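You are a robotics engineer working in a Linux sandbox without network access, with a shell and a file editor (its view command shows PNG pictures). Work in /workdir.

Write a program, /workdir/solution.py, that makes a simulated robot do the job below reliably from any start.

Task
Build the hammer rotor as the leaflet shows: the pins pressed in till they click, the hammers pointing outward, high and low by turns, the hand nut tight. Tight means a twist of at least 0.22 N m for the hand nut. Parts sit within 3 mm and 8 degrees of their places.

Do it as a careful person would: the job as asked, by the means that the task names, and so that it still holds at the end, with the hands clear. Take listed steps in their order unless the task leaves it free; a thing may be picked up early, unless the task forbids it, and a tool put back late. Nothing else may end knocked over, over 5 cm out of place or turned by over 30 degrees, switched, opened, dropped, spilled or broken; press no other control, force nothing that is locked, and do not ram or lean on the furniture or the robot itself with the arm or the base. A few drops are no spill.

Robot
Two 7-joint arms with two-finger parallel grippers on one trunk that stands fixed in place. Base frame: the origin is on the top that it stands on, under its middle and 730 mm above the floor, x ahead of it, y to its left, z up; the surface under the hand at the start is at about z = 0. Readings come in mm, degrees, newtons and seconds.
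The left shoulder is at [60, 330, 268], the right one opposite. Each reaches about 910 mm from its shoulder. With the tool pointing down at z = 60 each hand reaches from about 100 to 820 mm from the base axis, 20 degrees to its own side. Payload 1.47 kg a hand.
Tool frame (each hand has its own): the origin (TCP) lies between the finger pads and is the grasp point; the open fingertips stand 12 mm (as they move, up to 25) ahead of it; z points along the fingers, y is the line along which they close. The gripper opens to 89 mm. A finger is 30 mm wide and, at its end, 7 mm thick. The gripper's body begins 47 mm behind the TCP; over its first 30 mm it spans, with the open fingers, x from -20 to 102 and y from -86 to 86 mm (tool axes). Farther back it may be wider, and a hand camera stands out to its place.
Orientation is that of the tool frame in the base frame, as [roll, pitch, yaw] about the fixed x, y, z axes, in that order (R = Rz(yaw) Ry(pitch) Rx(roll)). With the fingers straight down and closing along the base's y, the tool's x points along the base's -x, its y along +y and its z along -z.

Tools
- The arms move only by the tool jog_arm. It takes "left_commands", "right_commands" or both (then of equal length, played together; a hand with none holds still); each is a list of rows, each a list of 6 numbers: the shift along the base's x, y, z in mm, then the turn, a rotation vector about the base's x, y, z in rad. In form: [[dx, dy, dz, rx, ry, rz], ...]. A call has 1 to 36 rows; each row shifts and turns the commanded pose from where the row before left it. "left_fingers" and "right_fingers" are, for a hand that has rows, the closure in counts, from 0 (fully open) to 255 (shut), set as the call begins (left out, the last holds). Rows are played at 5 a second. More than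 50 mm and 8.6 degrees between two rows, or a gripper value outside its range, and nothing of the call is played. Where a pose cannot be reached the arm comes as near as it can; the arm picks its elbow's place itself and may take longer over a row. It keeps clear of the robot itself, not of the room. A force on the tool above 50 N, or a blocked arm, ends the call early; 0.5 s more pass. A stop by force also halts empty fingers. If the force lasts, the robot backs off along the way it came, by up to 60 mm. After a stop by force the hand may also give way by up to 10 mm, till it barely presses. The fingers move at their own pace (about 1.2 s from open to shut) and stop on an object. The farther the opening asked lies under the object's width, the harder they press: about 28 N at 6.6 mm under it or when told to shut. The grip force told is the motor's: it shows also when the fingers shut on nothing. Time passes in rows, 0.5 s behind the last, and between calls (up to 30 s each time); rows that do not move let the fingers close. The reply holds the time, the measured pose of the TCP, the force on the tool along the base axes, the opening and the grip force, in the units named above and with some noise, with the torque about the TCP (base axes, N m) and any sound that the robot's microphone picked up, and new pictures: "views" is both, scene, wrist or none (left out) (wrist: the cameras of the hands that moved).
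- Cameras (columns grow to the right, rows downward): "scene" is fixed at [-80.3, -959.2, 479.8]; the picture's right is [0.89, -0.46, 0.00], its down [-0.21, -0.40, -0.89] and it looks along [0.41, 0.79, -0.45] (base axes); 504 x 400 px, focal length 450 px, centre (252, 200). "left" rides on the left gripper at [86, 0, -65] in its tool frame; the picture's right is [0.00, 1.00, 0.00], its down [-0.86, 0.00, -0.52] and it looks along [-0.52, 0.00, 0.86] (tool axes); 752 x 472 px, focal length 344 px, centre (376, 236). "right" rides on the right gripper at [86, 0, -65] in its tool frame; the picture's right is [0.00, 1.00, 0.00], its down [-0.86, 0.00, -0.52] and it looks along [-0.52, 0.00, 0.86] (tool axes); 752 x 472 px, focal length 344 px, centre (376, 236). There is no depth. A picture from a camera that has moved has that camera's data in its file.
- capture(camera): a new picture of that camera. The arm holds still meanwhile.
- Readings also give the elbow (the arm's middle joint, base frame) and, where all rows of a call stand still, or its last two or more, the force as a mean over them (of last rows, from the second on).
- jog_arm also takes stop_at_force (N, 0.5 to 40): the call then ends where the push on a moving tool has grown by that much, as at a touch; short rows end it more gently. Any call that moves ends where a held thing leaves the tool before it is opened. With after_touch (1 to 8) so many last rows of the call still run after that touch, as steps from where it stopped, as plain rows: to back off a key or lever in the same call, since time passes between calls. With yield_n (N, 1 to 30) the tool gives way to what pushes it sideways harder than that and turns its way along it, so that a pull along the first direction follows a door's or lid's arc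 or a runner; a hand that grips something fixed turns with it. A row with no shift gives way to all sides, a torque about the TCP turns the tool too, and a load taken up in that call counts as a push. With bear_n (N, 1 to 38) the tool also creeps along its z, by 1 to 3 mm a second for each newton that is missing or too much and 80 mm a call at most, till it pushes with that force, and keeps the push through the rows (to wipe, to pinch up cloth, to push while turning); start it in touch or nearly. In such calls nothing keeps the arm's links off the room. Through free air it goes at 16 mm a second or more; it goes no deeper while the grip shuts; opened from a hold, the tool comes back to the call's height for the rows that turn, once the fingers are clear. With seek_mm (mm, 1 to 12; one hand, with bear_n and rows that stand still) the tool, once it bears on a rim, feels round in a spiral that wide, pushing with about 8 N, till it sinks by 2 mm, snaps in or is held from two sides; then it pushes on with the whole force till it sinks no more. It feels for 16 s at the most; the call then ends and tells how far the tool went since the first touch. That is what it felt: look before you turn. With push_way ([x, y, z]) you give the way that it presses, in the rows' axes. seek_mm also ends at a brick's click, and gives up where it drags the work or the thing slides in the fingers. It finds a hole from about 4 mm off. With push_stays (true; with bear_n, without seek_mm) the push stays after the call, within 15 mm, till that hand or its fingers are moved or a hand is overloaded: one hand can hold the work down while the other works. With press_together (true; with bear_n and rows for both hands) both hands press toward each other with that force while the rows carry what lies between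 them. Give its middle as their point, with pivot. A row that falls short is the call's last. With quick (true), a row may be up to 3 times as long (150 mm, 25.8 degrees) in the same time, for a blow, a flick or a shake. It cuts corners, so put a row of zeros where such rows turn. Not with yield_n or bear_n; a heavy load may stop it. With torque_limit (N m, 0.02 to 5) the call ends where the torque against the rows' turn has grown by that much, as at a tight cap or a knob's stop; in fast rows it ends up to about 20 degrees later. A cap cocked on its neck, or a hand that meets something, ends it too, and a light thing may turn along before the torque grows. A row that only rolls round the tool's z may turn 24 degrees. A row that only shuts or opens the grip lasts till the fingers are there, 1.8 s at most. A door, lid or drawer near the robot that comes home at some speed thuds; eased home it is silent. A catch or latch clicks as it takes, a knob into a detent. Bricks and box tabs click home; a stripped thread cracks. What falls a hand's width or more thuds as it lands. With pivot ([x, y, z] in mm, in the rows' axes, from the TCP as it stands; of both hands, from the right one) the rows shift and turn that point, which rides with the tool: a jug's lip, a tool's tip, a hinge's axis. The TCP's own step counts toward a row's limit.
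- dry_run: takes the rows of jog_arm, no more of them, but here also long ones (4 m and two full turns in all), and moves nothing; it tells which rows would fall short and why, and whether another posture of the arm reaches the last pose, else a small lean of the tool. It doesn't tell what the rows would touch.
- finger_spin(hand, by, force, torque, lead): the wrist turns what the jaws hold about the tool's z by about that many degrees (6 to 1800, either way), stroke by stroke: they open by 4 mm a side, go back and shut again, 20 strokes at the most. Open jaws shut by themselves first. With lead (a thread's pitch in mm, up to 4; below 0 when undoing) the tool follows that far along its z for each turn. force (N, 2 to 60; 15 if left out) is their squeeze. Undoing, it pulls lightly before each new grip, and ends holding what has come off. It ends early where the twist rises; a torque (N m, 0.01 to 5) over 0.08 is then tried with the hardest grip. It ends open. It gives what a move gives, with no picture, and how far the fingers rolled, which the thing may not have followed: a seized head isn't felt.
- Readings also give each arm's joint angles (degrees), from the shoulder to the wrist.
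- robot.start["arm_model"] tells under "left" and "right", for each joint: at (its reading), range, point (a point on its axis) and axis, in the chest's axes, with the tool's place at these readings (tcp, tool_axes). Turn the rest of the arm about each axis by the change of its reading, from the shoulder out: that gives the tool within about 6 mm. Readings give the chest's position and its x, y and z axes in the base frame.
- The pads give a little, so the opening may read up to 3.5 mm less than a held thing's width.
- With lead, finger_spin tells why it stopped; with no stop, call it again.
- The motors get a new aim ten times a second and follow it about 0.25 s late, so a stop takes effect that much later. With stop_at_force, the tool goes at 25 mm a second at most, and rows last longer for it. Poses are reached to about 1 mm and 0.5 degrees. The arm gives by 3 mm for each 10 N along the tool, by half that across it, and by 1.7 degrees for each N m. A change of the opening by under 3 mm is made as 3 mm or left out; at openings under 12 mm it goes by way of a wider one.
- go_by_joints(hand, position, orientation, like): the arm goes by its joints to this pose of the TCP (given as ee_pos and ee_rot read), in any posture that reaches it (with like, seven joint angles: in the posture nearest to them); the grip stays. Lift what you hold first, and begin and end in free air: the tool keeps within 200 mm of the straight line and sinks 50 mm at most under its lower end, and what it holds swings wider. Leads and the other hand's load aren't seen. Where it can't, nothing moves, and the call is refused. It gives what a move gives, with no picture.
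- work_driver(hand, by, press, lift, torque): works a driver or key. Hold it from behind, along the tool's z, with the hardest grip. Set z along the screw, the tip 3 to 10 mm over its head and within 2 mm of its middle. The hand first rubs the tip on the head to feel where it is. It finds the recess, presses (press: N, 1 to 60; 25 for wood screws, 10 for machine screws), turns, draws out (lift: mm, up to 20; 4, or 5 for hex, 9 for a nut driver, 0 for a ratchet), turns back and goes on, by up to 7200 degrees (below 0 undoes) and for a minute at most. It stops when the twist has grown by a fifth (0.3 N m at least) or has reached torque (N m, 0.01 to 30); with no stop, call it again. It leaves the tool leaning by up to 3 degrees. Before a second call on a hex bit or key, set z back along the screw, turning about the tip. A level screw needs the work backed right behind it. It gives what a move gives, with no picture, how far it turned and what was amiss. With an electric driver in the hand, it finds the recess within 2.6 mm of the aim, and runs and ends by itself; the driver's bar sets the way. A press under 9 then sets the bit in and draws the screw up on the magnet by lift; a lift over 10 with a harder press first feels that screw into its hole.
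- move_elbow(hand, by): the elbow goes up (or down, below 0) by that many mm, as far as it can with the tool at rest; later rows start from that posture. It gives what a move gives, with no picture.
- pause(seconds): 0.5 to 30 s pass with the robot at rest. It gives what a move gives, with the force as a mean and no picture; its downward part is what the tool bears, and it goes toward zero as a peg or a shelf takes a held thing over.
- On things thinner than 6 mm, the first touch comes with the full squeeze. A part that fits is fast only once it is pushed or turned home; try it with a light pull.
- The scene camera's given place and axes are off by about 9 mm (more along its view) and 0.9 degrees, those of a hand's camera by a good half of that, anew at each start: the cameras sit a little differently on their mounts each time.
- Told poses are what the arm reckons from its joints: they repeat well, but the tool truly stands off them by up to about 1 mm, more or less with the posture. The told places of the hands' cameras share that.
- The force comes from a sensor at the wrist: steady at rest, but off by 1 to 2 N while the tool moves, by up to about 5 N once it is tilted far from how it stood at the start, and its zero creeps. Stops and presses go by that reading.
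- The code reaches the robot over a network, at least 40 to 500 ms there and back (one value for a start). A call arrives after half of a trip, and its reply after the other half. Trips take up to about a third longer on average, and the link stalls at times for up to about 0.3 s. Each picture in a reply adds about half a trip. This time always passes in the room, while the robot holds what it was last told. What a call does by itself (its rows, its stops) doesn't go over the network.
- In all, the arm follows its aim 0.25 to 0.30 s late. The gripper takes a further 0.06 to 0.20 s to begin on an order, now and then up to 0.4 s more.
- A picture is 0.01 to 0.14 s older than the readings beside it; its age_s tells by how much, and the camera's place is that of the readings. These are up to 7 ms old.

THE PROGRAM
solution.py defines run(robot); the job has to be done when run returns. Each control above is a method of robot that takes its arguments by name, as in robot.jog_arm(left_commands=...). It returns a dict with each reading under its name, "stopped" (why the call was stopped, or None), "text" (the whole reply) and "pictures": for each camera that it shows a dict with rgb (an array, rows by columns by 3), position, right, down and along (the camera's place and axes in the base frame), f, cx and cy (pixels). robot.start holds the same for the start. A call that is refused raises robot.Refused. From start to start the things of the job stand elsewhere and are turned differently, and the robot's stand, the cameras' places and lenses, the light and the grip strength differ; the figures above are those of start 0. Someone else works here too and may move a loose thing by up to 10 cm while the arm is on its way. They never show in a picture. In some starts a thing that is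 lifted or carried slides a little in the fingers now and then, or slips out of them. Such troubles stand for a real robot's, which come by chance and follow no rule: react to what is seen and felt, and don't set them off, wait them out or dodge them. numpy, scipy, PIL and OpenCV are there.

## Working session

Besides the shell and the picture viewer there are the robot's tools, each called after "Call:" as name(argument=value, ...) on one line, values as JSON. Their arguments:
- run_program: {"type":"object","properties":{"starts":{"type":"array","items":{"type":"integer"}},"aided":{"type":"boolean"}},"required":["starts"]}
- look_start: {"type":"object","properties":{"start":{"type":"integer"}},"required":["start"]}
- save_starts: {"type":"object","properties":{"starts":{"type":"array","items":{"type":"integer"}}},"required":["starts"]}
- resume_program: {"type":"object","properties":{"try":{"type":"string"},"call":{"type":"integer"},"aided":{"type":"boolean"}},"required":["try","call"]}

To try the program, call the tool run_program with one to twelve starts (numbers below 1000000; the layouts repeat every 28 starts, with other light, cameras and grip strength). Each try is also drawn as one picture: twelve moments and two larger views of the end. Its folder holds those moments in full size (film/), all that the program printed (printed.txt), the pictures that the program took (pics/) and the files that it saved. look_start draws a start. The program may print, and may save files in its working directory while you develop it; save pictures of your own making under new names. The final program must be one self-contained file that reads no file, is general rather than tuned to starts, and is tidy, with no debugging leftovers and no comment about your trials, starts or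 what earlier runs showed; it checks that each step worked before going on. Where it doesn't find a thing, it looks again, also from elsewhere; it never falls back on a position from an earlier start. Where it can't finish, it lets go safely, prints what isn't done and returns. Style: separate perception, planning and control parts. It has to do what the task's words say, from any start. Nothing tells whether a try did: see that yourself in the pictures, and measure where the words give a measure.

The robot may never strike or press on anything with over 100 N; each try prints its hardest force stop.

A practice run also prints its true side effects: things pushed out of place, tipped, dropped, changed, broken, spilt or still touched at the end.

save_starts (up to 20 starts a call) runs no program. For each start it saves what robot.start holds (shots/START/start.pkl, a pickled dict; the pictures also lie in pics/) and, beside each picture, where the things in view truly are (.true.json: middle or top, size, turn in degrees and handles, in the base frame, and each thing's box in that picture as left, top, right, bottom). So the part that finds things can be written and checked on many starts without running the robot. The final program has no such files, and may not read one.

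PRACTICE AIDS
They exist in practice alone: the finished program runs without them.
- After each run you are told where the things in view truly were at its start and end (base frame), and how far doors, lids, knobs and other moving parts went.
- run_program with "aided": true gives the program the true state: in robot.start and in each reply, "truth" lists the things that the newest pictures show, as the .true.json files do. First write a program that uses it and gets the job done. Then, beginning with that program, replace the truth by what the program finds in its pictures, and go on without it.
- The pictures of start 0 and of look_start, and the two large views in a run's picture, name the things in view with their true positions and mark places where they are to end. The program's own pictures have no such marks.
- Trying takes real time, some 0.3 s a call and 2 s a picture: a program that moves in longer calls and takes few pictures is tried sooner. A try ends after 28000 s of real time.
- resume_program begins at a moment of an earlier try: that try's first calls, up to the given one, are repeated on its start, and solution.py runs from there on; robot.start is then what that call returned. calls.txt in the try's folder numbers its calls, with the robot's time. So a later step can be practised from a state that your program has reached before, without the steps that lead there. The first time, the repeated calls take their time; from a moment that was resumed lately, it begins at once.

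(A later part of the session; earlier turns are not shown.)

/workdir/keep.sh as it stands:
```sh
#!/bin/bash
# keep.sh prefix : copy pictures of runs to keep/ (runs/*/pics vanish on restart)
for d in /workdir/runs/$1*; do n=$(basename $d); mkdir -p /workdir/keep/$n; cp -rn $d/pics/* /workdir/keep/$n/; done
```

Call:
resume_program(try="037_start347", call=158)

```text
start 347: the program ran to its end; ended at 1323 s after 553 calls; force stops 0; side effects: none; picture: runs/041_start347/film.png
truly, at the start (base frame, mm): rotor hub middle [340.0, -94.0, 53.0], turned -13.0 degrees; short spacer middle [69.0, 81.0, 5.0], turned -77.0 degrees; mill hammer middle [256.0, -384.0, 19.0], turned 8.0 degrees; long spacer middle [320.0, 241.0, 23.0], turned 143.0 degrees; long spacer middle [402.0, 281.0, 10.0], turned 175.0 degrees; mill hammer middle [265.0, -439.0, 19.0], turned 6.0 degrees; short spacer middle [233.0, 115.0, 13.0], turned 33.0 degrees; short spacer middle [289.0, 156.0, 13.0], turned 82.0 degrees; mill hammer middle [273.0, -495.0, 19.0], turned 7.0 degrees; long spacer middle [519.0, 27.0, 23.0], turned 70.0 degrees; long spacer middle [482.0, 209.0, 23.0], turned 102.0 degrees; mill hammer middle [281.0, -550.0, 19.0], turned 10.0 degrees; short spacer middle [184.0, 89.0, 5.0], turned -161.0 degrees; rotor disc middle [385.0, -343.0, 20.0], turned -52.0 degrees; rotor washer middle [388.0, -520.0, 17.0], turned -82.0 degrees; hammer pin middle [450.0, 220.0, 43.0], turned -86.0 degrees
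truly, at the end (base frame, mm): rotor hub middle [340.0, -94.0, 53.0], turned -13.0 degrees; short spacer middle [69.0, 81.0, 5.0], turned -77.0 degrees; mill hammer middle [256.0, -384.0, 19.0], turned 8.0 degrees; long spacer middle [320.0, 240.0, 23.0], turned 143.0 degrees; long spacer middle [402.0, 281.0, 10.0], turned 175.0 degrees; mill hammer middle [265.0, -439.0, 19.0], turned 6.0 degrees; short spacer middle [232.0, 114.0, 13.0], turned 32.0 degrees; short spacer middle [288.0, 156.0, 13.0], turned 82.0 degrees; mill hammer middle [273.0, -495.0, 19.0], turned 7.0 degrees; long spacer middle [518.0, 26.0, 23.0], turned 70.0 degrees; long spacer middle [482.0, 208.0, 23.0], turned 102.0 degrees; mill hammer middle [281.0, -550.0, 19.0], turned 10.0 degrees; short spacer middle [184.0, 89.0, 5.0], turned -161.0 degrees; rotor disc middle [385.0, -343.0, 20.0], turned -52.0 degrees; rotor washer middle [388.0, -520.0, 17.0], turned -82.0 degrees; hammer pin middle [331.0, -135.0, 42.0], turned -150.0 degrees
pin 4: a pin had to be pushed into the open
pin 4: a pin had to be pushed into the open
pin 4: a pin had to be pushed into the open
pin 4: a pin had to be pushed into the open
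pin 4: a pin had to be pushed into the open
pin 4: a pin had to be pushed into the open
pin 4: a pin had to be pushed into the open
pin 4: a pin had to be pushed into the open
Gave up at: pin 4
```

```bash
cd /workdir && ./keep.sh 041; ./lg 041_start347 | grep -E "stop_at_force: 5|# parts" | cut -c1-210 | head -20; grep -n "^PUSH\|^HUB\|^FLANGE" -A1 src/*.py
```

```text
163 t319 {right 18 stop_at_force: 5} [374.4 -63.9 89.2] [179.9 45.0 29.8] F [0.2 -0.2 -0.3] T [0.07 0.04 -0.02] w 0.0 20.5 ez472  | 
164 t325 {right 23 stop_at_force: 5} [402.5 -111.9 89.1] [179.8 45.0 29.8] F [-0.1 -0.2 -0.3] T [0.07 0.02 -0.01] w 0.0 20.4 ez475  | 
  # parts hamme 257,-384,19 q0.68; hamme 265,-439,19 q0.66; hamme 282,-550,19 q0.63; hamme 274,-494,19 q0.60; hand  497,-516,16 q0.79; long  518,28,23 q0.76; long  483,208,23 q0.75; long  321,241,23 q0.67; long
240 t449 {right 18 stop_at_force: 5} [374.9 -61.8 90.0] [-180.0 45.0 30.0] F [0.2 -0.3 0.0] T [0.1 0.01 -0.05] w 0.0 20.5 ez470  | 
241 t454 {right 23 stop_at_force: 5} [403.1 -109.5 89.2] [-180.0 45.0 29.9] F [0.2 -0.4 -0.3] T [0.1 0.03 -0.05] w 0.0 20.7 ez473  | 
  # parts hamme 257,-384,19 q0.67; hamme 265,-439,19 q0.66; hamme 282,-550,19 q0.62; hamme 274,-494,19 q0.59; hand  497,-516,16 q0.76; long  518,28,23 q0.76; long  483,208,23 q0.75; long  321,241,23 q0.68; long
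318 t594 {right 18 stop_at_force: 5} [374.5 -62.6 89.5] [-179.7 45.0 30.3] F [0.2 -0.4 -0.2] T [0.1 0.03 -0.06] w 0.0 21.0 ez471  | 
319 t600 {right 23 stop_at_force: 5} [403.2 -111.4 89.3] [-179.7 45.0 30.3] F [0.2 -0.5 -0.3] T [0.11 0.04 -0.06] w 0.0 20.6 ez474  | 
  # parts hamme 257,-384,19 q0.68; hamme 266,-439,19 q0.66; hamme 274,-494,19 q0.62; hamme 282,-550,19 q0.62; hand  497,-516,16 q0.77; long  518,28,23 q0.78; long  483,208,23 q0.72; long  321,241,23 q0.68; long
396 t739 {right 18 stop_at_force: 5} [379.3 -97.4 89.4] [-179.9 45.0 -14.9] F [0.4 -0.4 -0.2] T [0.08 0.06 -0.06] w 0.0 20.3 ez510  | 
397 t744 {right 23 stop_at_force: 5} [393.2 -44.3 89.9] [-179.8 45.0 -14.9] F [0.8 -0.3 -0.4] T [0.1 0.1 -0.05] w 0.0 20.6 ez492  | 
  # parts hamme 257,-384,19 q0.69; hamme 266,-439,19 q0.67; hamme 282,-550,19 q0.65; hamme 274,-494,19 q0.63; hand  497,-516,16 q0.78; long  518,28,23 q0.81; long  483,208,23 q0.68; long  321,241,23 q0.66; long
474 t884 {right 18 stop_at_force: 5} [376.0 -61.4 90.5] [179.8 45.0 29.9] F [0.3 -0.2 -0.3] T [0.06 0.02 -0.03] w 0.0 21.0 ez469  | 
475 t890 {right 23 stop_at_force: 5} [403.7 -109.8 90.0] [179.8 45.0 29.8] F [0.1 -0.5 -0.2] T [0.09 -0.01 -0.06] w 0.0 20.8 ez472  | 
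  # parts hamme 266,-439,19 q0.67; hamme 257,-384,19 q0.67; hamme 274,-494,19 q0.64; hamme 282,-550,19 q0.64; hand  497,-516,16 q0.77; long  518,28,23 q0.77; long  483,208,23 q0.75; long  321,241,23 q0.69; long
552 t1028 {right 18 stop_at_force: 5} [375.3 -62.5 89.8] [-179.7 44.9 30.4] F [0.6 -0.7 -0.2] T [0.13 0.06 -0.09] w 0.0 20.5 ez470  | 
553 t1033 {right 23 stop_at_force: 5} [403.2 -111.1 89.7] [-179.7 44.9 30.4] F [0.2 -0.4 -0.4] T [0.06 0.03 -0.04] w 0.0 20.0 ez474  | 
  # parts hamme 257,-384,19 q0.69; hamme 282,-550,19 q0.65; hamme 265,-439,19 q0.64; hamme 274,-494,19 q0.61; hand  497,-516,16 q0.78; long  518,28,23 q0.77; long  321,241,23 q0.67; long  483,208,23 q0.67; long
631 t1173 {right 18 stop_at_force: 5} [379.1 -97.3 89.6] [-179.8 45.1 -14.9] F [0.2 -0.2 0.0] T [0.07 0.01 -0.04] w 0.0 20.8 ez510  | 
632 t1178 {right 24 stop_at_force: 5} [393.3 -44.0 89.1] [-179.8 45.1 -14.8] F [0.0 -0.5 0.0] T [0.09 -0.01 -0.07] w 0.0 20.8 ez492  | 
src/15_shapes.py:6:FLANGE_TOP = 18.0
src/15_shapes.py-7-BOSS_TOP = 67.0
--
src/15_shapes.py:17:HUB = Shape("rotor hub",
src/15_shapes.py-18-            [Cylinder(55, 0, FLANGE_TOP, rims=(False, True)), Cylinder(15, FLANGE_TOP, BOSS_TOP),
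--
src/15_shapes.py:21:FLANGE = Shape("flange", HUB.solids[:1])
src/15_shapes.py-22-SPINDLE = Shape("spindle", HUB.solids[1:])
--
src/30_planning.py:10:PUSH = 50
src/30_planning.py-11-
```

```bash
cd /workdir && ls && cat mk.py && cat lint.py && wc -l src/* && diff -r src src_bak10 | head -300
```

```text
base.py
data.py
dbg.py
dev.py
drops.py
e.py
e1.py
e2.py
e20.py
e22.py
e3.py
e4.py
e5.py
ed.py
elb.py
entry.py
fin.py
full.py
full2.py
full3.py
keep
keep.sh
kin.py
lg
lint.py
look.py
lows.py
mk.py
mont.py
p1.py
p2.py
p3.py
p4.py
p5.py
p6.py
p7.py
p8.py
p9.py
pic.py
pics
pinlift.py
pins.py
runs
shots
solution.py
solution_033.txt
solution_037.txt
src
src_bak1
src_bak10
src_bak2
src_bak3
src_bak4
src_bak5
src_bak6
src_bak7
src_bak8
src_bak9
start0
t1.py
t10.py
t11.py
t12.py
t13.py
t14.py
t15.py
t16.py
t17.py
t18.py
t19.py
t2.py
t20.py
t21.py
t22.py
t23.py
t24.py
t25.py
t3.py
t30.py
t31.py
t32.py
t33.py
t34.py
t35.py
t36.py
t37.py
t38.py
t39.py
t4.py
t40.py
t41.py
t42.py
t43.py
t44.py
t45.py
t46.py
t47.py
t48.py
t49.py
t5.py
t50.py
t51.py
t52.py
t53.py
t54.py
t55.py
t56.py
t57.py
t58.py
t59.py
t6.py
t60.py
t61.py
t62.py
t63.py
t64.py
t7.py
t8.py
t9.py
tab.py
v
"""mk.py final | mk.py exp.py [run_folder call]  -> solution.py"""
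import sys,glob,pickle
s=''.join(open(f).read() for f in sorted(glob.glob('/workdir/src/*.py')))
if sys.argv[1]!='final':
    st=arm=None; off=0
    if len(sys.argv)>2:
        R=pickle.load(open(glob.glob(f'/workdir/runs/{sys.argv[2]}*')[0]+'/rec.pkl','rb')); off=int(sys.argv[3])
        r=[r for r in R['rec'] if r['n']<=off][-1]; st=r['state']; print('state',r['n'],r['tag']); arm=R['start']['arm_model']
        s=s.replace('robot.start["arm_model"]','ARM_MODEL')
    s+=open('/workdir/dbg.py').read()+'\nSTATE = %r\nARM_MODEL = %r\nOFFSET = %d\n'%(st,arm,off)+open(sys.argv[1]).read()
open('/workdir/solution.py','w').write(s); compile(s,'s','exec')
import ast,builtins,collections,re
src=open('/workdir/solution.py').read(); t=ast.parse(src)
defs=set(dir(builtins)); uses=collections.Counter(); top=set()
for n in ast.walk(t):
    if isinstance(n,(ast.FunctionDef,ast.ClassDef)): defs.add(n.name); top.add(n.name)
    elif isinstance(n,ast.Name): (uses.update([n.id]) if isinstance(n.ctx,ast.Load) else (defs.add(n.id),top.add(n.id)))
    elif isinstance(n,ast.arg): defs.add(n.arg)
    elif isinstance(n,ast.alias): defs.add((n.asname or n.name).split('.')[0]); top.add((n.asname or n.name))
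    elif isinstance(n,ast.ExceptHandler) and n.name: defs.add(n.name)
    elif isinstance(n,ast.Attribute): (uses.update([n.attr]) if isinstance(n.ctx,ast.Load) else top.add(n.attr))
names={n.id for n in ast.walk(t) if isinstance(n,ast.Name) and isinstance(n.ctx,ast.Load)}
print('undefined',names-defs); print('unused',sorted(x for x in top if not uses[x] and not x.startswith('_')))
import symtable
def walk(s):
    for y in s.get_symbols():
        if s.get_type()!='module' and y.is_global() and y.is_referenced() and y.get_name() not in G: print('not global',s.get_name(),y.get_name())
    for c in s.get_children(): walk(c)
S=symtable.symtable(src,'s','exec'); G={y.get_name() for y in S.get_symbols() if y.is_assigned() or y.is_imported() or y.is_namespace()}|set(dir(builtins)); walk(S)
print('long',[i+1 for i,l in enumerate(src.split('\n')) if len(l)>120], 'blank3', len(re.findall(r'\n\n\n\n',src)), 'lines',src.count('\n'))
    17 src/00_head.py
   304 src/10_geometry.py
    87 src/15_shapes.py
   253 src/20_perception.py
   598 src/25_find.py
   656 src/30_planning.py
   317 src/40_control.py
   412 src/50_job.py
  2644 total
diff -r src/15_shapes.py src_bak10/15_shapes.py
24d23
< PIN_CAP = Shape("pin cap", [Cylinder(4.9, 31, 32.8, rims=(False, True)), Cylinder(3.3, 33, 35, rims=(False, True))])
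diff -r src/25_find.py src_bak10/25_find.py
11,14c11
<             PIN: ((32, FLANGE_TOP, 90, range(20, 161, 7)), (32, FLANGE_TOP, 180, range(13, 42, 7)),
<                   (60, 0, 180, range(40, 77, 6)))}
< # How far the foot of a leaning pin may dip into a hole of the flange.
< HOLE_DIP = 2.7
---
>             PIN: ((32, FLANGE_TOP, 90, [90]), (60, 0, 180, range(40, 77, 6)))}
394,401c391,393
<     """How far along itself, between first and last, a pin lies from that pose; None if its ring does not show.
< 
<     The ring is the first dark band from the head on; what shows beyond the foot, such as a hole, may be darker.
<     """
<     shifts = np.arange(first, last, 0.5)
<     shades = np.array([ring_shade(views, pose @ upright(0, 0, shift)) for shift in shifts])
<     dark = shifts[shades > max(0.12, 0.4 * shades.max())]
<     return shifts[np.argmax(shades * (shifts > dark.max() - 3))] if len(dark) else None
---
>     """How far along itself, between first and last, a pin lies from that pose; None if its ring does not show."""
>     shade, shift = max((ring_shade(views, pose @ upright(0, 0, shift)), shift) for shift in np.arange(first, last, 0.5))
>     return shift if shade > 0.12 else None
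423,425c415,416
<     heights, fits = set(support_heights(pose.out(shape.surface), blockers)), []
<     if shape is PIN and FLANGE_TOP in heights and 10 < pose.tilt < 80:
<         heights.add(FLANGE_TOP - HOLE_DIP)
---
>     heights = set(support_heights(pose.out(shape.surface), blockers))
>     fits = []
528,530c519,520
<     """Fit, in the tool frame, of the held part. A pin's snap ring tells whether it has moved in the fingers."""
<     pose = view.tool @ load.pose
<     if load.shape is PIN and (shift := ring_shift([view], pose, -27, 14)) is not None:
---
>     """Fit, in the tool frame, of the held part. A pin's snap ring tells whether, and how far, it has slid."""
>     if load.shape is PIN and (shift := ring_shift([view], view.tool @ load.pose, -27, 14)) is not None:
534c524
<             load = Thing(PIN, view.tool.inverse() @ moved_pin(view, pose, shift))
---
>             load = Thing(PIN, load.pose @ upright(0, 0, shift))
536,546d525
< 
< 
< def moved_pin(view, pose, shift):
<     """Pose of a held pin whose ring seems shifted along it: its head tells how far it slid; the rest is a tilt."""
<     axis, eye = pose.R[:, 2], view.camera.p
<     shifts = np.array([along * axis + aside * view.tool.R[:, 1] for aside in np.arange(-1.2, 1.3, 0.3)
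<                        for along in np.arange(min(shift, 0) - 1.5, max(shift, 0) + 1.5, 0.3)])
<     slid = pose @ upright(0, 0, pose.into(best_slide([view], PIN_CAP, [pose], shifts).p)[2])
<     head, ring, sight = slid.out(PIN.top * UP), slid.out(SNAP_RING * UP), pose.out((SNAP_RING + shift) * UP) - eye
<     R = turn(swing(axis, unit(head - eye - sight * ((ring - eye) @ axis) / (sight @ axis))))
<     return Pose(head + R @ (slid.p - head), R @ slid.R)
diff -r src/50_job.py src_bak10/50_job.py
234c234
<         """Lowers the load onto its seat and lets go of it there; a pin that does not click is first lined up anew."""
---
>         """Lowers the load onto its seat and lets go of it there."""
236c236
<         for tries_left in (2, 1, 0):
---
>         for _ in range(3):
238,242c238
<             is_on = lower_onto(hand, tool.raised(rest), entry_height(seat) - rest, enough, lean)
<             if is_on and seat.shape is PIN and (hand.load or hand.heard_click):
<                 self.press_pin(hand, seat, (9, 12, 15))
<                 is_on = seat in self.clicked or not tries_left
<             if is_on or not hand.load:
---
>             if lower_onto(hand, tool.raised(rest), entry_height(seat) - rest, enough, lean) or not hand.load:
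247a244,245
>         if hand.load and seat.shape is PIN:
>             self.press_pin(hand, seat, (9, 12, 15))
```

```bash
cd /workdir && sed -n 470,620p src/30_planning.py 2>/dev/null || ls src
```

```text
                and (point[2] > 0 or world.table.is_bare(point, shape.extent + 15))):
            taken.append(point)
            yield point


def resting_places(world, kinematics, load, width, start, release, room=6, but=()):
    """Yields tool poses at which a held part rests on a free spot, with so much room round the hand.

    A part that is left lying has its top toward the arm, from where it can be taken aslant and stood up.
    """
    hand, wrist = hand_shape(width + 16), kinematics.solve(start)[0][6]
    like = HAMMER if load.shape is PIN and not release.stands else load.shape
    for spot in itertools.islice(free_spots(world, kinematics, like, start.p, but), 8):
        options, outward = [], level(kinematics.bearing(spot)) * (load.shape in ONE_WAY_UP)
        for yaw in range(0, 360, 15):
            R = about_z(yaw) @ FINGERS_DOWN @ about_y(release.lean)
            tool = Pose(spot + release.height * UP - R @ load.pose.p, R)
            if (angles := kinematics.posture(tool, world.fixtures)) is not None:
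                options.append((abs(angles[4]) / 20 + abs(angles[5] - 80) / 25 + abs(angles[6] - wrist) / 90
                                + max(abs(angles[6]) - 120, 0) / 10 + 8 * outward @ R @ load.pose.R[:, 2], tool))
        for _, tool in sorted(options, key=lambda option: option[0]):
            ways = (tool, tool.raised(40), drawn_back(tool, 40))
            if (all(gap(Thing(hand, pose), world.obstacles(but), 10) > room for pose in ways)
                    and world.floor_gap(Thing(hand, tool)) > 0 and reachable(world, kinematics, tool)):
                yield tool


def plan_restage(world, hands, part, must_stand=False):
    """Yields (hand, grasp), best first, with which the part can be set down better than it lies."""
    options = []
    for grasp in leaning_grasps(world, part):
        for release, hand in itertools.product(releases(part.shape, grasp.inhand, grasp.width)[:1], hands):
            outward = level(hand.kinematics.bearing(part.pose.p))
            wrist = hand.kinematics.radius(grasp.tool.out([0, 0, -247]))
            strain = 6 * abs(np.cross(outward, grasp.tool.R[:, 2])[2]) + ((wrist - 450) / 150) ** 2
            if 170 < wrist < 725 and (release.stands or not must_stand):
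                options.append((grasp.cost + release.cost + strain, hand, grasp, release))
    for _, hand, grasp, release in sorted(options, key=lambda option: option[0]):
        if (not world.has_failed(hand, grasp.tool) and reachable(world, hand.kinematics, grasp.tool)
                and (grasp := fit_fingers(world, part, grasp))):
            load = Thing(part.shape, grasp.inhand)
            places = resting_places(world, hand.kinematics, load, grasp.width, grasp.tool, release, but=[part])
            lifted, shape = grasp.tool.raised(LIFT), hand_shape(grasp.width, load)
            if any(any(routes(world, hand.kinematics, lifted, tool.raised(LIFT), shape))
                   for tool in itertools.islice(places, 3)):
                yield hand, grasp


def come_to_rest(world, load, tool):
    """The part as it will lie once it is let go at that tool pose."""
    pose = squared(side_up(load.shape, tool @ load.pose))
    return Thing(load.shape, pose.raised(support_heights(pose.p, world.fixtures) - lowest(load.shape, pose)))


def plan_set_down(world, hands, hand, seat=None):
    """Yields tool poses at which a hand may let go of its load; the later ones have little room or a small fall.

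    A part for a seat that cannot be stood up at once is best laid so that the next grasp can right it.
    """
    def can_be_righted(tool):
        part = come_to_rest(world, load, tool)
        return any(plan_fetch(world, hands, part, seat)) or any(plan_restage(world, hands, part, must_stand=True))

    load, width = hand.load, hand.load_width
    for leeway in (0, 12):
        for release, room in itertools.product(releases(load.shape, load.pose, width, leeway), (6, 3)):
            places, trials = itertools.tee(resting_places(world, hand.kinematics, load, width, hand.aim, release, room))
            if seat and not release.stands:
                yield from itertools.islice(filter(can_be_righted, itertools.islice(trials, 0, None, 3)), 4)
            yield from itertools.islice(places, 10)


def ways_out(world, part):
    """Yields (room won, heading) for the level directions in which a part can slide into the open."""
    obstacles = world.obstacles([part])
    before = gap(part, obstacles, 40)
    for bearing in range(0, 360, 15):
        poses = [part.pose.shifted(share * PUSH * level(bearing)) for share in (0.2, 0.4, 0.7, 1)]
        rooms = [gap(Thing(part.shape, pose), obstacles, 40) for pose in poses]
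        if (min(rooms) > min(before, 2) - 1.5 and rooms[-1] > min(before + 5, 35)
                and all(gap(Thing(part.shape, pose.raised(4)), world.floors()) > -2.5 for pose in poses)
                and (support_heights(poses[-1].p, world.fixtures) > 0 or world.table.bears(poses[-1].p))):
            yield rooms[-1] - before, bearing


def plan_push(world, hands, part):
    """Yields (hand, start, end), best first: tool poses between which the shut fingertips push a part free."""
    def is_free(tool, backs=(0,), others=None):
        fists = (Thing(fist, drawn_back(tool, back)) for back in backs)
        return all(gap(thing, others or obstacles, 4) > 2.5 and world.floor_gap(thing) > FLOOR_ROOM for thing in fists)

    fist, obstacles, options = hand_shape(0), world.obstacles([part]), []
    leans = [about_x(angle) for angle in (0, 25, -25, 45, -45)] + [about_y(angle) for angle in (-25, -45, 25)]
    foot, top = part.surface()[:, 2].min(), part.surface()[:, 2].max()
    for (room, bearing), lean, yaw in itertools.product(ways_out(world, part), leans, (0, 90, 180, 270)):
        R = about_z(bearing) @ lean @ about_z(yaw) @ FINGERS_DOWN
        tool = Pose(part.pose.p - fingertip(0) * R[:, 2], R)
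        for z in {foot + 2, max(foot + 2, top - 10)}:
            cost = tool.tilt / 3 + 4 * (yaw % 180 == 0) + (z - foot) / 4 - room
            options.append((cost, level(bearing), tool.raised(z - lowest(fist, tool))))
    for _, way, tool in sorted(options, key=lambda option: option[0]):
        behind = (tool.shifted(-back * way) for back in range(12, 150, 3))
        start = next((pose for pose in behind if gap(Thing(fist, pose), [part], 4) > 3), tool)
        if is_free(start, (0, 20, 45, HOVER), obstacles + [part]):
            ends = list(itertools.takewhile(is_free, (start.shifted(step * way) for step in range(10, PUSH + 6, 5))))
            for hand in hands if len(ends) > 3 and is_free(ends[-1], (20, 45, HOVER)) else ():
                if all(reachable(world, hand.kinematics, pose) for pose in (start, ends[-1])):
                    yield hand, start, ends[-1]


def plan_swing(world, kinematics, seat, goal):
    """Tool poses that take a hammer by its outer end and swing it to that angle off outward; or None."""
    error, width = wrap(world.mounted[seat].yaw - seat.pose.yaw), GRIPS[HAMMER][0]
    others = world.things([world.rotor]) + [world.rotor_without(seat)]
    for place, lean, yaw in itertools.product((22, 34), (0, 15, -15, 28, -28), (180, 0)):
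        hold = drawn_back(Pose(np.array([place, 0, -7]), about_y(lean) @ about_z(yaw) @ FINGERS_DOWN), fingertip(width))
        arc = [world.rotor.pose @ swung(seat.pose, angle) @ hold
               for angle in np.linspace(error, goal, int(abs(error - goal) / 3) + 2)]
        way = arc + [tool.raised(rise) for tool in (arc[0], arc[-1]) for rise in (20, 40, 60)]
        if all(kinematics.posture(tool, world.fixtures) is not None
               and gap(Thing(hand_shape(width + 14), tool), others, 4) > 2 for tool in way):
            return arc
    return None


def free_turn(world, kinematics, tool, opening, centre, most):
    """How far, up to most, the tool can turn about the upright through centre."""
    def is_free(angle):
        hand = Thing(hand_shape(opening + 10), turned(tool, centre, angle))
        return (kinematics.posture(hand.pose, world.fixtures) is not None
                and gap(hand, world.things([world.rotor])) > 12 and gap(hand, [world.rotor]) > 1.5)

    return max(itertools.takewhile(is_free, np.linspace(0, most, abs(most) // 5 + 1)), key=abs, default=0.0)


def plan_stroke(world, kinematics, nut):
    """The tool pose on the nut at which the longest free clockwise stroke begins, and that stroke's angle."""
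    width, depth = GRIPS[NUT]
    place, middle = nut.p + (NUT.top - depth + fingertip(width)) * UP, kinematics.bearing(nut.p) + 180
    tools = [Pose(place, about_z(middle - angle) @ FINGERS_DOWN) for angle in range(-160, 161, 10)]

    def is_free(tool):
        return (kinematics.posture(tool, world.fixtures) is not None
                and gap(Thing(hand_shape(width + 10), tool), world.things([world.rotor])) > 15)

    run = max((list(run) for free, run in itertools.groupby(tools, is_free) if free), key=len, default=tools[:1])
    return run[0], 10 * (len(run) - 1)


def plan_views(world, kinematics, point, distance, count, slant=30, skew=0):
    """Up to count tool poses from which the hand camera sees a point, from sides as different as can be."""
```

```bash
cd /workdir && cp -r src src_bak11 && cat src/50_job.py
```

```text
# ======================================================================================
# The job: looking round, and building the rotor step by step
# ======================================================================================

TABLE = ((0, -800), (960, 800))
ATTEMPTS = 8


class Lookout:
    """Keeps the world up to date by taking the hand cameras to where they see it."""

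    def __init__(self, crew):
        self.crew, self.world = crew, crew.world

    def survey(self, second_look=False):
        return [view for hand in sorted(self.crew.hands, key=lambda hand: hand.parked)
                for view in self.crew.look_from(hand, survey_poses(hand.kinematics, second_look))]

    def look_round(self, hand, point, distance=300, count=3, skew=0):
        return self.crew.look_from(hand, plan_views(self.world, hand.kinematics, point, distance, count, skew=skew))

    def calibrate(self, hand):
        """Finds the true mount of a hand camera from views of the bare hub."""
        rotor = self.world.rotor
        for _ in range(3):
            point = rotor.pose.p + 40 * UP
            views = self.look_round(hand, point, 350, 2, 25) + self.look_round(hand, point, 225, 3, -25)
            if len(views) >= 3 and (pose := calibrate(views, rotor.pose)):
                rotor.pose = pose
                return
            rotor.pose = find_hub(views[-2:]) or rotor.pose
        raise Mishap(f"the {hand.side} camera does not see the hub well")

    def get_bearings(self):
        world = self.world
        for hand in self.crew.hands:
            self.crew.unwind(hand)
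        views = self.survey()
        if not (hub := find_hub(views) or find_hub(self.survey(second_look=True))):
            raise Mishap("the rotor hub is not to be seen")
        world.rotor = Thing(world.rotor_shape(), hub)
        world.fixtures = world.body + find_fixtures(Survey(views, *TABLE))
        for hand in sorted(self.crew.hands, key=lambda hand: hand.parked):
            self.calibrate(hand)
        self.take_stock(views if length(world.rotor.pose.p - hub.p) < 30 else self.survey())

    def take_stock(self, views):
        """Finds everything in the views, and looks again from elsewhere if something is missing."""
        self.read_table(views)
        if any(map(self.world.missing, PART_COUNTS)):
            self.read_table(views + self.survey(second_look=True))

    def read_table(self, views):
        world = self.world
        survey = Survey(views, *TABLE)
        world.table = survey.table
        world.fixtures = max(world.body + find_fixtures(survey), world.fixtures, key=len)
        if (fit := find_rotor(survey, world.rotor)).quality > SEEN:
            world.rotor.pose = fit.pose
        known, world.parts = world.parts, []
        wanted = {shape: world.missing(shape) for shape in PART_COUNTS}
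        world.parts = find_parts(survey, world.things(), wanted, known, world.doubts)

    def rotor_is_there(self, views, blockers=()):
        """Corrects the rotor's pose from the views; False if they do not show it about there."""
        fit = track(views, self.world.rotor, blockers)
        if fit.quality > SEEN and fit.points > 100:
            self.world.rotor.pose = fit.pose
            return True
        return False

    def look_for_rotor(self, hand):
        """Finds the rotor, and how its hammers point, from several sides; returns those views."""
        rotor = self.world.rotor
        views = self.look_round(hand, rotor.pose.p + 40 * UP, 310)
        corners = rotor.pose.p[:2] - 200, rotor.pose.p[:2] + 200
        if not views or (fit := find_rotor(Survey(views, *corners), rotor)).quality < SEEN:
            raise Mishap("the rotor is not where it was")
        rotor.pose = fit.pose
        for seat in [seat for seat in self.world.mounted if seat.shape is HAMMER]:
            self.is_seated(views, seat)
        return views

    def is_seated(self, views, seat, least=SEEN):
        """Whether the views show a part on that seat; if so, it counts as part of the rotor from now on."""
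        fit = find_seated(views, Thing(seat.shape, seat.pose), self.world.rotor_without(seat))
        place = swung(seat.pose, wrap(fit.pose.yaw - seat.pose.yaw), 4) if seat.shape is HAMMER else seat.pose
        off = fit.pose.p - place.p
        if fit.quality < least or length(off[:2]) > 3 or not -3 < off[2] < 3.5 + NUT_TRAVEL * (seat.shape is NUT):
            return False
        self.world.mount(seat, {HAMMER: fit.pose, NUT: seat.pose.raised(off[2])}.get(seat.shape, seat.pose))
        return True

    def check_seat(self, hand, seat):
        """Makes sure, from where the hand is or else from all round, that a part sits on its seat."""
        views = [hand.look()]
        if not (self.rotor_is_there(views, [Thing(seat.shape, self.world.rotor.pose @ seat.pose)])
                and self.is_seated(views, seat) and seat not in self.world.askew()):
            if not self.is_seated(self.look_for_rotor(hand), seat):
                raise Mishap("it is not to be seen on its seat")


class Job:
    def __init__(self, robot):
        self.crew = Crew(robot)
        self.hands, self.world = self.crew.hands, self.crew.world
        self.lookout = Lookout(self.crew)
        self.seats = [seat for step in leaflet_steps() for seat in step]
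        self.clicked = set()
        self.tight = False

    def take(self, hand, part, grasp):
        """Picks up a part from over it; False if it has moved, so that the grasp must be planned anew."""
        fit = track([hand.look()], part, self.world.things([part]))
        tool = fit.pose @ part.pose.inverse() @ grasp.tool
        try:
            if fit.quality < SEEN:
                raise Mishap(f"the {part.shape.name} is not where it was")
            part.pose = fit.pose
            if length(tool.p - grasp.tool.p) > 3.5:
                return False
            reach_in(hand, tool)
            if part.shape is WASHER and self.world.floor_gap(Thing(hand_shape(grasp.width), tool.raised(-3))) < 0:
                if not hand.feel_to(tool.raised(-7), 3, 6):
                    hand.move(tool)
            close_on(hand, grasp.width)
        except Mishap:
            self.world.doubts.append(part.pose.p)
            self.world.failed_poses.append((hand, grasp.tool))
            hand.move(grasp.hover)
            raise
        self.world.parts.remove(part)
        place = hand.pose.into((tool @ grasp.inhand).p) * [1, 0, 1]
        hand.load, hand.load_width = Thing(part.shape, Pose(place, grasp.inhand.R)), grasp.width
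        if not hand.move(hand.aim.raised(LIFT), 8) or not hand.load:
            raise Mishap(f"the {part.shape.name} did not come up in the fingers")
        return True

    def set_down(self, hand, seat=None):
        """Puts the load on a free spot, upright if the grasp allows it, from where it can go on to the seat."""
        load = hand.load
        for tool in plan_set_down(self.world, self.hands, hand, seat):
            if self.crew.go(hand, tool.raised(LIFT), onward=[tool]):
                if load.shape is PIN and (tool @ load.pose).tilt < 45:
                    lower_onto(hand, tool, SOCKETS.top - BOARD_TOP, 6)
                else:
                    hand.feel_to(tool.raised(-4), 4, 12)
                release(hand, 40)
                self.world.parts.append(come_to_rest(self.world, load, tool))
                return
        raise Mishap(f"there is no room to set the {load.shape.name} down")

    def push_free(self, part):
        """Pushes a part that cannot be taken as it lies with the shut fingertips; False if no hand can."""
        for hand, start, end in itertools.islice(plan_push(self.world, self.hands, part), 8):
            if self.crew.go(hand, drawn_back(start), 0, [start, end]):
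                if not hand.feel_to(start, 5):
                    hand.feel_to(end, 5, 12)
                hand.move(drawn_back(hand.aim))
                self.world.doubts.append(part.pose.p)
                return True
        return False

    def swing_aside(self, part):
        """Swings a hammer away from a part that lies under or beside it; False if there is none to swing."""
        for seat in [seat for seat in self.world.mounted if seat.shape is HAMMER and seat not in self.world.askew(30)]:
            hammer = Thing(HAMMER, self.world.rotor.pose @ self.world.mounted[seat])
            away = -np.sign(hammer.pose.into(part.pose.p)[1])
            if gap(part, [hammer], 35) < 35 and any(self.swing_hammer(seat, away * angle) for angle in (75, 50)):
                return True
        return False

    def go_to_part(self, seat, parts):
        """Takes a hand over the handiest of the parts for a seat, or else over a part that is in the way of one.

        A part that has fallen at the rotor comes first, before it is walled in.
        Returns the hand, the part, the grasp, and whether that grasp takes the part straight to the seat; or None.
        """
        world = self.world
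        in_the_way = sorted((other for other in world.parts if other not in parts and gap(other, parts, 40) < 40),
                            key=lambda other: gap(other, parts, 40))
        at_rotor = [part for part in parts if length(part.pose.p - world.rotor.pose.p) < 115]
        for suits, part in dict.fromkeys([*itertools.product((True, False), at_rotor),
                                          *itertools.product((True, False), parts),
                                          *itertools.product((False,), in_the_way)]):
            plans = plan_fetch(world, self.hands, part, seat) if suits else plan_restage(world, self.hands, part)
            for hand, grasp in plans:
                if self.crew.go(hand, grasp.hover, grasp.opening, grasp.in_and_out):
                    return hand, part, grasp, suits
                world.failed_poses.append((hand, grasp.tool))
        world.failed_poses.clear()
        return None

    def fetch(self, seat):
        """Returns a hand that holds a part for the seat; a part that lies badly is first set down better."""
        world = self.world
        for _ in range(7):
            parts = sorted(world.loose(seat.shape),
                           key=lambda part: part.pose.tilt + length(part.pose.p - world.rotor.pose.p) / 100)
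            if plan := self.go_to_part(seat, parts):
                hand, part, grasp, suits = plan
                if self.take(hand, part, grasp):
                    if suits:
                        return hand
                    self.set_down(hand, seat if part in parts else None)
            elif not any(map(self.swing_aside, parts)):
                if any(map(self.push_free, parts)):
                    raise Mishap(f"a {seat.shape.name} had to be pushed into the open")
                world.doubts += [part.pose.p for part in parts]
                raise Mishap(f"no {seat.shape.name} {'can be reached' if parts else 'is to be seen'}")
        raise Mishap(f"no {seat.shape.name} could be taken the right way up")

    def line_up(self, hand, seat):
        """Brings the load over its seat by sight; returns the tool pose that seats it, and the lean of its pin."""
        world = self.world
        for _ in range(4):
            load = hand.load
            spin = load and choose_spin(world, hand, seat, load.pose, hand.angles[6])
            planned = spin is not None and tool_at_seat(world, seat, spin, load.pose)
            if not planned or not self.crew.go(hand, over_seat(planned, seat), onward=[planned]):
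                raise Mishap("the hand cannot bring it to its seat")
            view = hand.look()
            fit = find_load(view, load, [world.rotor])
            if not hand.load or fit.quality < SEEN:
                raise Mishap("it does not lie in the fingers as it did")
            load.pose = fit.pose
            if not self.lookout.rotor_is_there([view], hand.held()):
                self.lookout.look_for_rotor(hand)
            elif length(((tool := tool_at_seat(world, seat, spin, load.pose)).p - planned.p)[:2]) < 3:
                return tool, pin_lean(view, world.rotor, *hand.held())
        raise Mishap("the part and its seat do not stay in line")

    def put_on(self, hand, seat):
        """Lowers the load onto its seat and lets go of it there; a pin that does not click is first lined up anew."""
        rest, enough = {NUT: (NUT_TRAVEL, 1.6), PIN: (4, 4)}.get(seat.shape, (0, 6))
        for tries_left in (2, 1, 0):
            tool, lean = self.line_up(hand, seat)
            is_on = lower_onto(hand, tool.raised(rest), entry_height(seat) - rest, enough, lean)
            if is_on and seat.shape is PIN and (hand.load or hand.heard_click):
                self.press_pin(hand, seat, (9, 12, 15))
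                is_on = seat in self.clicked or not tries_left
            if is_on or not hand.load:
                break
            self.world.failed_poses.append((hand, tool))
            hand.feel_to(hand.aim.at_height(over_seat(tool, seat).p[2]), 12, 25)
        else:
            raise Mishap("it does not go onto its seat")
        if hand.load and seat.shape is NUT:
            self.start_thread(hand)
        release(hand, max(140 - hand.pose.p[2], 35))

    def press_pin(self, hand, seat, forces):
        """Presses on the pin that the hand holds or touches, until it clicks."""
        centre = hand.held()[0].pose.p if hand.load else hand.aim.p
        ends = [free_turn(self.world, hand.kinematics, hand.aim.raised(3), hand.opening, centre, most)
                for most in (20, -20)]
        twist_in(hand, centre, ends, forces)
        if hand.heard_click:
            self.clicked.add(seat)

    def start_thread(self, hand):
        """Turns the held nut about the shaft as far as the wrist allows, so that its thread catches."""
        centre = self.world.rotor.pose.p
        end = free_turn(self.world, hand.kinematics, hand.aim, hand.opening, centre, -200)
        hand.play([turned(hand.aim, centre, angle).raised(NUT_PITCH * angle / 360)
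                   for angle in np.linspace(0, end, int(-end / 8) + 2)], torque_limit=0.15)

    def fill(self, seat):
        if seat not in self.world.mounted:
            self.point_hammers()
            hand = self.fetch(seat)
            self.put_on(hand, seat)
            self.lookout.check_seat(hand, seat)
        if seat.shape is PIN and seat not in self.clicked:
            self.press_home(seat)

    def press_home(self, seat):
        """Presses with the shut fingertips on a pin that stands in its hole but has not clicked."""
        top = self.world.rotor.pose.out(seat.pose.p + PIN.top * UP)
        for hand, turned_by in itertools.product(self.crew.nearest_first(top), (0, 60, -60, 120, -120)):
            tool = Pose(top + fingertip(0) * UP, about_z(hand.kinematics.bearing(top) + 180 + turned_by) @ FINGERS_DOWN)
            has_room = gap(Thing(hand_shape(0), tool), self.world.fixtures) > 15
            if has_room and self.crew.go(hand, tool.raised(50), 0, [tool]):
                before, hand.heard_click = self.world.rotor.pose, False
                if not self.lookout.rotor_is_there([hand.look()]):
                    raise Mishap("the rotor is not where it was")
                tool = self.world.rotor.pose @ before.inverse() @ tool
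                if hand.feel_to(tool.raised(-5), 6) and hand.above(tool) > -2:
                    self.press_pin(hand, seat, (18, 28, 36))
                hand.move(tool.raised(50))
                break
        if seat not in self.clicked:
            raise Mishap("it does not click home")

    def point_hammers(self):
        """Swings each hammer that has turned on its pin outward again."""
        for _ in range(8):
            if not any(map(self.swing_hammer, self.world.askew())):
                break

    def swing_hammer(self, seat, goal=0.0):
        """Guides a hammer between the fingers to an angle off outward, and looks; False if no hand gets there."""
        width = GRIPS[HAMMER][0]
        for hand in self.crew.nearest_first(self.world.rotor.pose.p):
            arc = plan_swing(self.world, hand.kinematics, seat, goal)
            if arc and self.crew.go(hand, arc[0].at_height(150), width + 14, [arc[0], arc[-1]]):
                if not hand.feel_to(arc[0], 5, 25):
                    hand.set_opening(width + 2)
                    hand.play(arc[1:], stop_at_force=8)
                    hand.set_opening(width + 14)
                hand.move(hand.aim.at_height(150))
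                self.lookout.look_for_rotor(hand)
                return True
        return False

    def tighten(self, seat):
        """Screws the nut down until it withstands the twist, and looks whether it lies on the washer."""
        world = self.world
        for hand in self.crew.nearest_first(world.rotor.pose.p):
            tool, stroke = plan_stroke(world, hand.kinematics, world.rotor.pose @ world.mounted[seat])
            onward = [screwed(tool, angle) for angle in np.linspace(0, stroke, 4)]
            if stroke >= 70 and self.crew.go(hand, tool.raised(35), GRIPS[NUT][0] + 14, onward):
                break
        else:
            raise Mishap("no hand can turn it")
        before = world.rotor.pose
        if not self.lookout.rotor_is_there([hand.look()]):
            raise Mishap("the rotor is not where it was")
        tool = tool.shifted(world.rotor.pose.p - before.p)
        reach_in(hand, tool)
        twist = screw_down(hand, stroke, world.mounted[seat].p[2] - seat.pose.p[2] + 3)
        hand.move(hand.aim.raised(35))
        world.mount(seat, seat.pose)
        views = self.lookout.look_for_rotor(hand)
        if not self.lookout.is_seated(views, seat) or world.mounted[seat].p[2] > seat.pose.p[2] + 2.5:
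            raise Mishap("it does not lie on the washer")
        if twist < TIGHT:
            raise Mishap(f"it withstood only {twist:.2f} N m")
        self.tight = True
        print(f"The hand nut withstood {twist:.2f} N m.")

    def finish(self, seat):
        if not self.tight:
            self.tighten(seat)
        else:
            self.lookout.look_for_rotor(self.crew.nearest_first(self.world.rotor.pose.p)[0])
        self.point_hammers()
        if self.world.askew(7.5):
            raise Mishap("a hammer does not point outward")

    def recover(self, seat):
        """Frees the hands and looks at everything afresh, closely where the trouble was."""
        hand = min(self.hands, key=lambda hand: hand.parked)
        place = (hand.pose @ upright(0, 0, fingertip(hand.opening))).at_height(20).p
        back_off(hand)
        if hand.load:
            self.set_down(hand, seat if hand.holds(seat.shape) else None)
        views = self.lookout.look_round(hand, place)
        if (seat not in self.world.mounted and length((place - self.world.rotor.pose.out(seat.pose.p))[:2]) < 30
                and self.lookout.rotor_is_there(views) and self.lookout.is_seated(views, seat, CLEARLY_SEEN)):
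            return
        with suppress(Mishap):
            views += self.lookout.look_for_rotor(hand)
        self.lookout.take_stock(views + self.lookout.survey())

    def persist(self, label, step, seat=None):
        """Does a step, and after a mishap tries it again; the work at a seat from a fresh look at things."""
        for attempt in range(ATTEMPTS):
            try:
                if attempt and seat:
                    self.recover(seat)
                return step(seat) if seat else step()
            except Mishap as mishap:
                print(f"{label}: {mishap}")
        raise Mishap(f"Gave up at: {label}")

    def build(self):
        self.persist("first look", self.lookout.get_bearings)
        for seat in self.seats:
            self.persist(seat.label, self.fill, seat)
        self.persist("tightening the hand nut", self.finish, self.seats[-1])

    def clear_hands(self):
        """Lets go of anything held where it cannot fall, and takes the arms out of the way."""
        for hand in self.hands:
            with suppress(Mishap):
                back_off(hand)
                if hand.load:
                    self.set_down(hand)
            with suppress(Mishap):
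                if hand.load:
                    hand.feel_to(hand.aim.at_height(0), 4, 25)
                    release(hand, 40)
                self.crew.park(hand)

    def undone(self):
        return ([f"{seat.label} is not on the rotor" for seat in self.seats if seat not in self.world.mounted]
                + [f"{seat.label} has not clicked" for seat in self.world.mounted
                   if seat.shape is PIN and seat not in self.clicked]
                + [f"{seat.label} does not point outward" for seat in self.world.askew(7.5)]
                + ["the hand nut is not tight"] * (not self.tight))


def run(robot):
    job = Job(robot)
    try:
        job.build()
        print("The rotor is built.")
    except Mishap as mishap:
        print(mishap, *job.undone(), sep="\nNot done: ")
    finally:
        job.clear_hands()
```

```bash
cd /workdir && grep -n "failed_poses\|def has_failed" -A3 src/30_planning.py | head -40; grep -n "^def gap" -A22 src/*.py
```

```text
57:        self.failed_poses = []
58-
59-    def things(self, but=()):
60-        return [thing for thing in (*self.fixtures, *self.parts, self.rotor) if thing and thing not in but]
--
85:    def has_failed(self, hand, tool):
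86-        """Whether the work at a tool pose much like this one was refused or went wrong."""
87-        return any(other is hand and length(pose.p - tool.p) < 15 and np.sum(pose.R * tool.R) > 1 + 2 * math.cos(0.3)
88:                   for other, pose in self.failed_poses)
89-
90-    def rotor_shape(self, but=None):
91-        return Group("rotor", [Thing(HUB, upright(0, 0, 0))]
src/10_geometry.py:291:def gap(thing, others, far=20.0):
src/10_geometry.py-292-    """Least distance between a thing and the others, up to far."""
src/10_geometry.py-293-    points, least = thing.surface(), far
src/10_geometry.py-294-    middle = (points.min(0) + points.max(0)) / 2
src/10_geometry.py-295-    radius = np.linalg.norm(points - middle, axis=1).max()
src/10_geometry.py-296-    for other in others:
src/10_geometry.py-297-        reach = other.shape.extent + far
src/10_geometry.py-298-        if length(other.pose.p - middle) > reach + radius or thing.distance(other.pose.p) > reach:
src/10_geometry.py-299-            continue
src/10_geometry.py-300-        near = points[np.linalg.norm(points - other.pose.p, axis=1) < reach]
src/10_geometry.py-301-        least = min(least, thing.distance(other.surface()).min(), other.distance(near).min(initial=far))
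src/10_geometry.py-302-    return least
src/10_geometry.py-303-
src/10_geometry.py-304-
```

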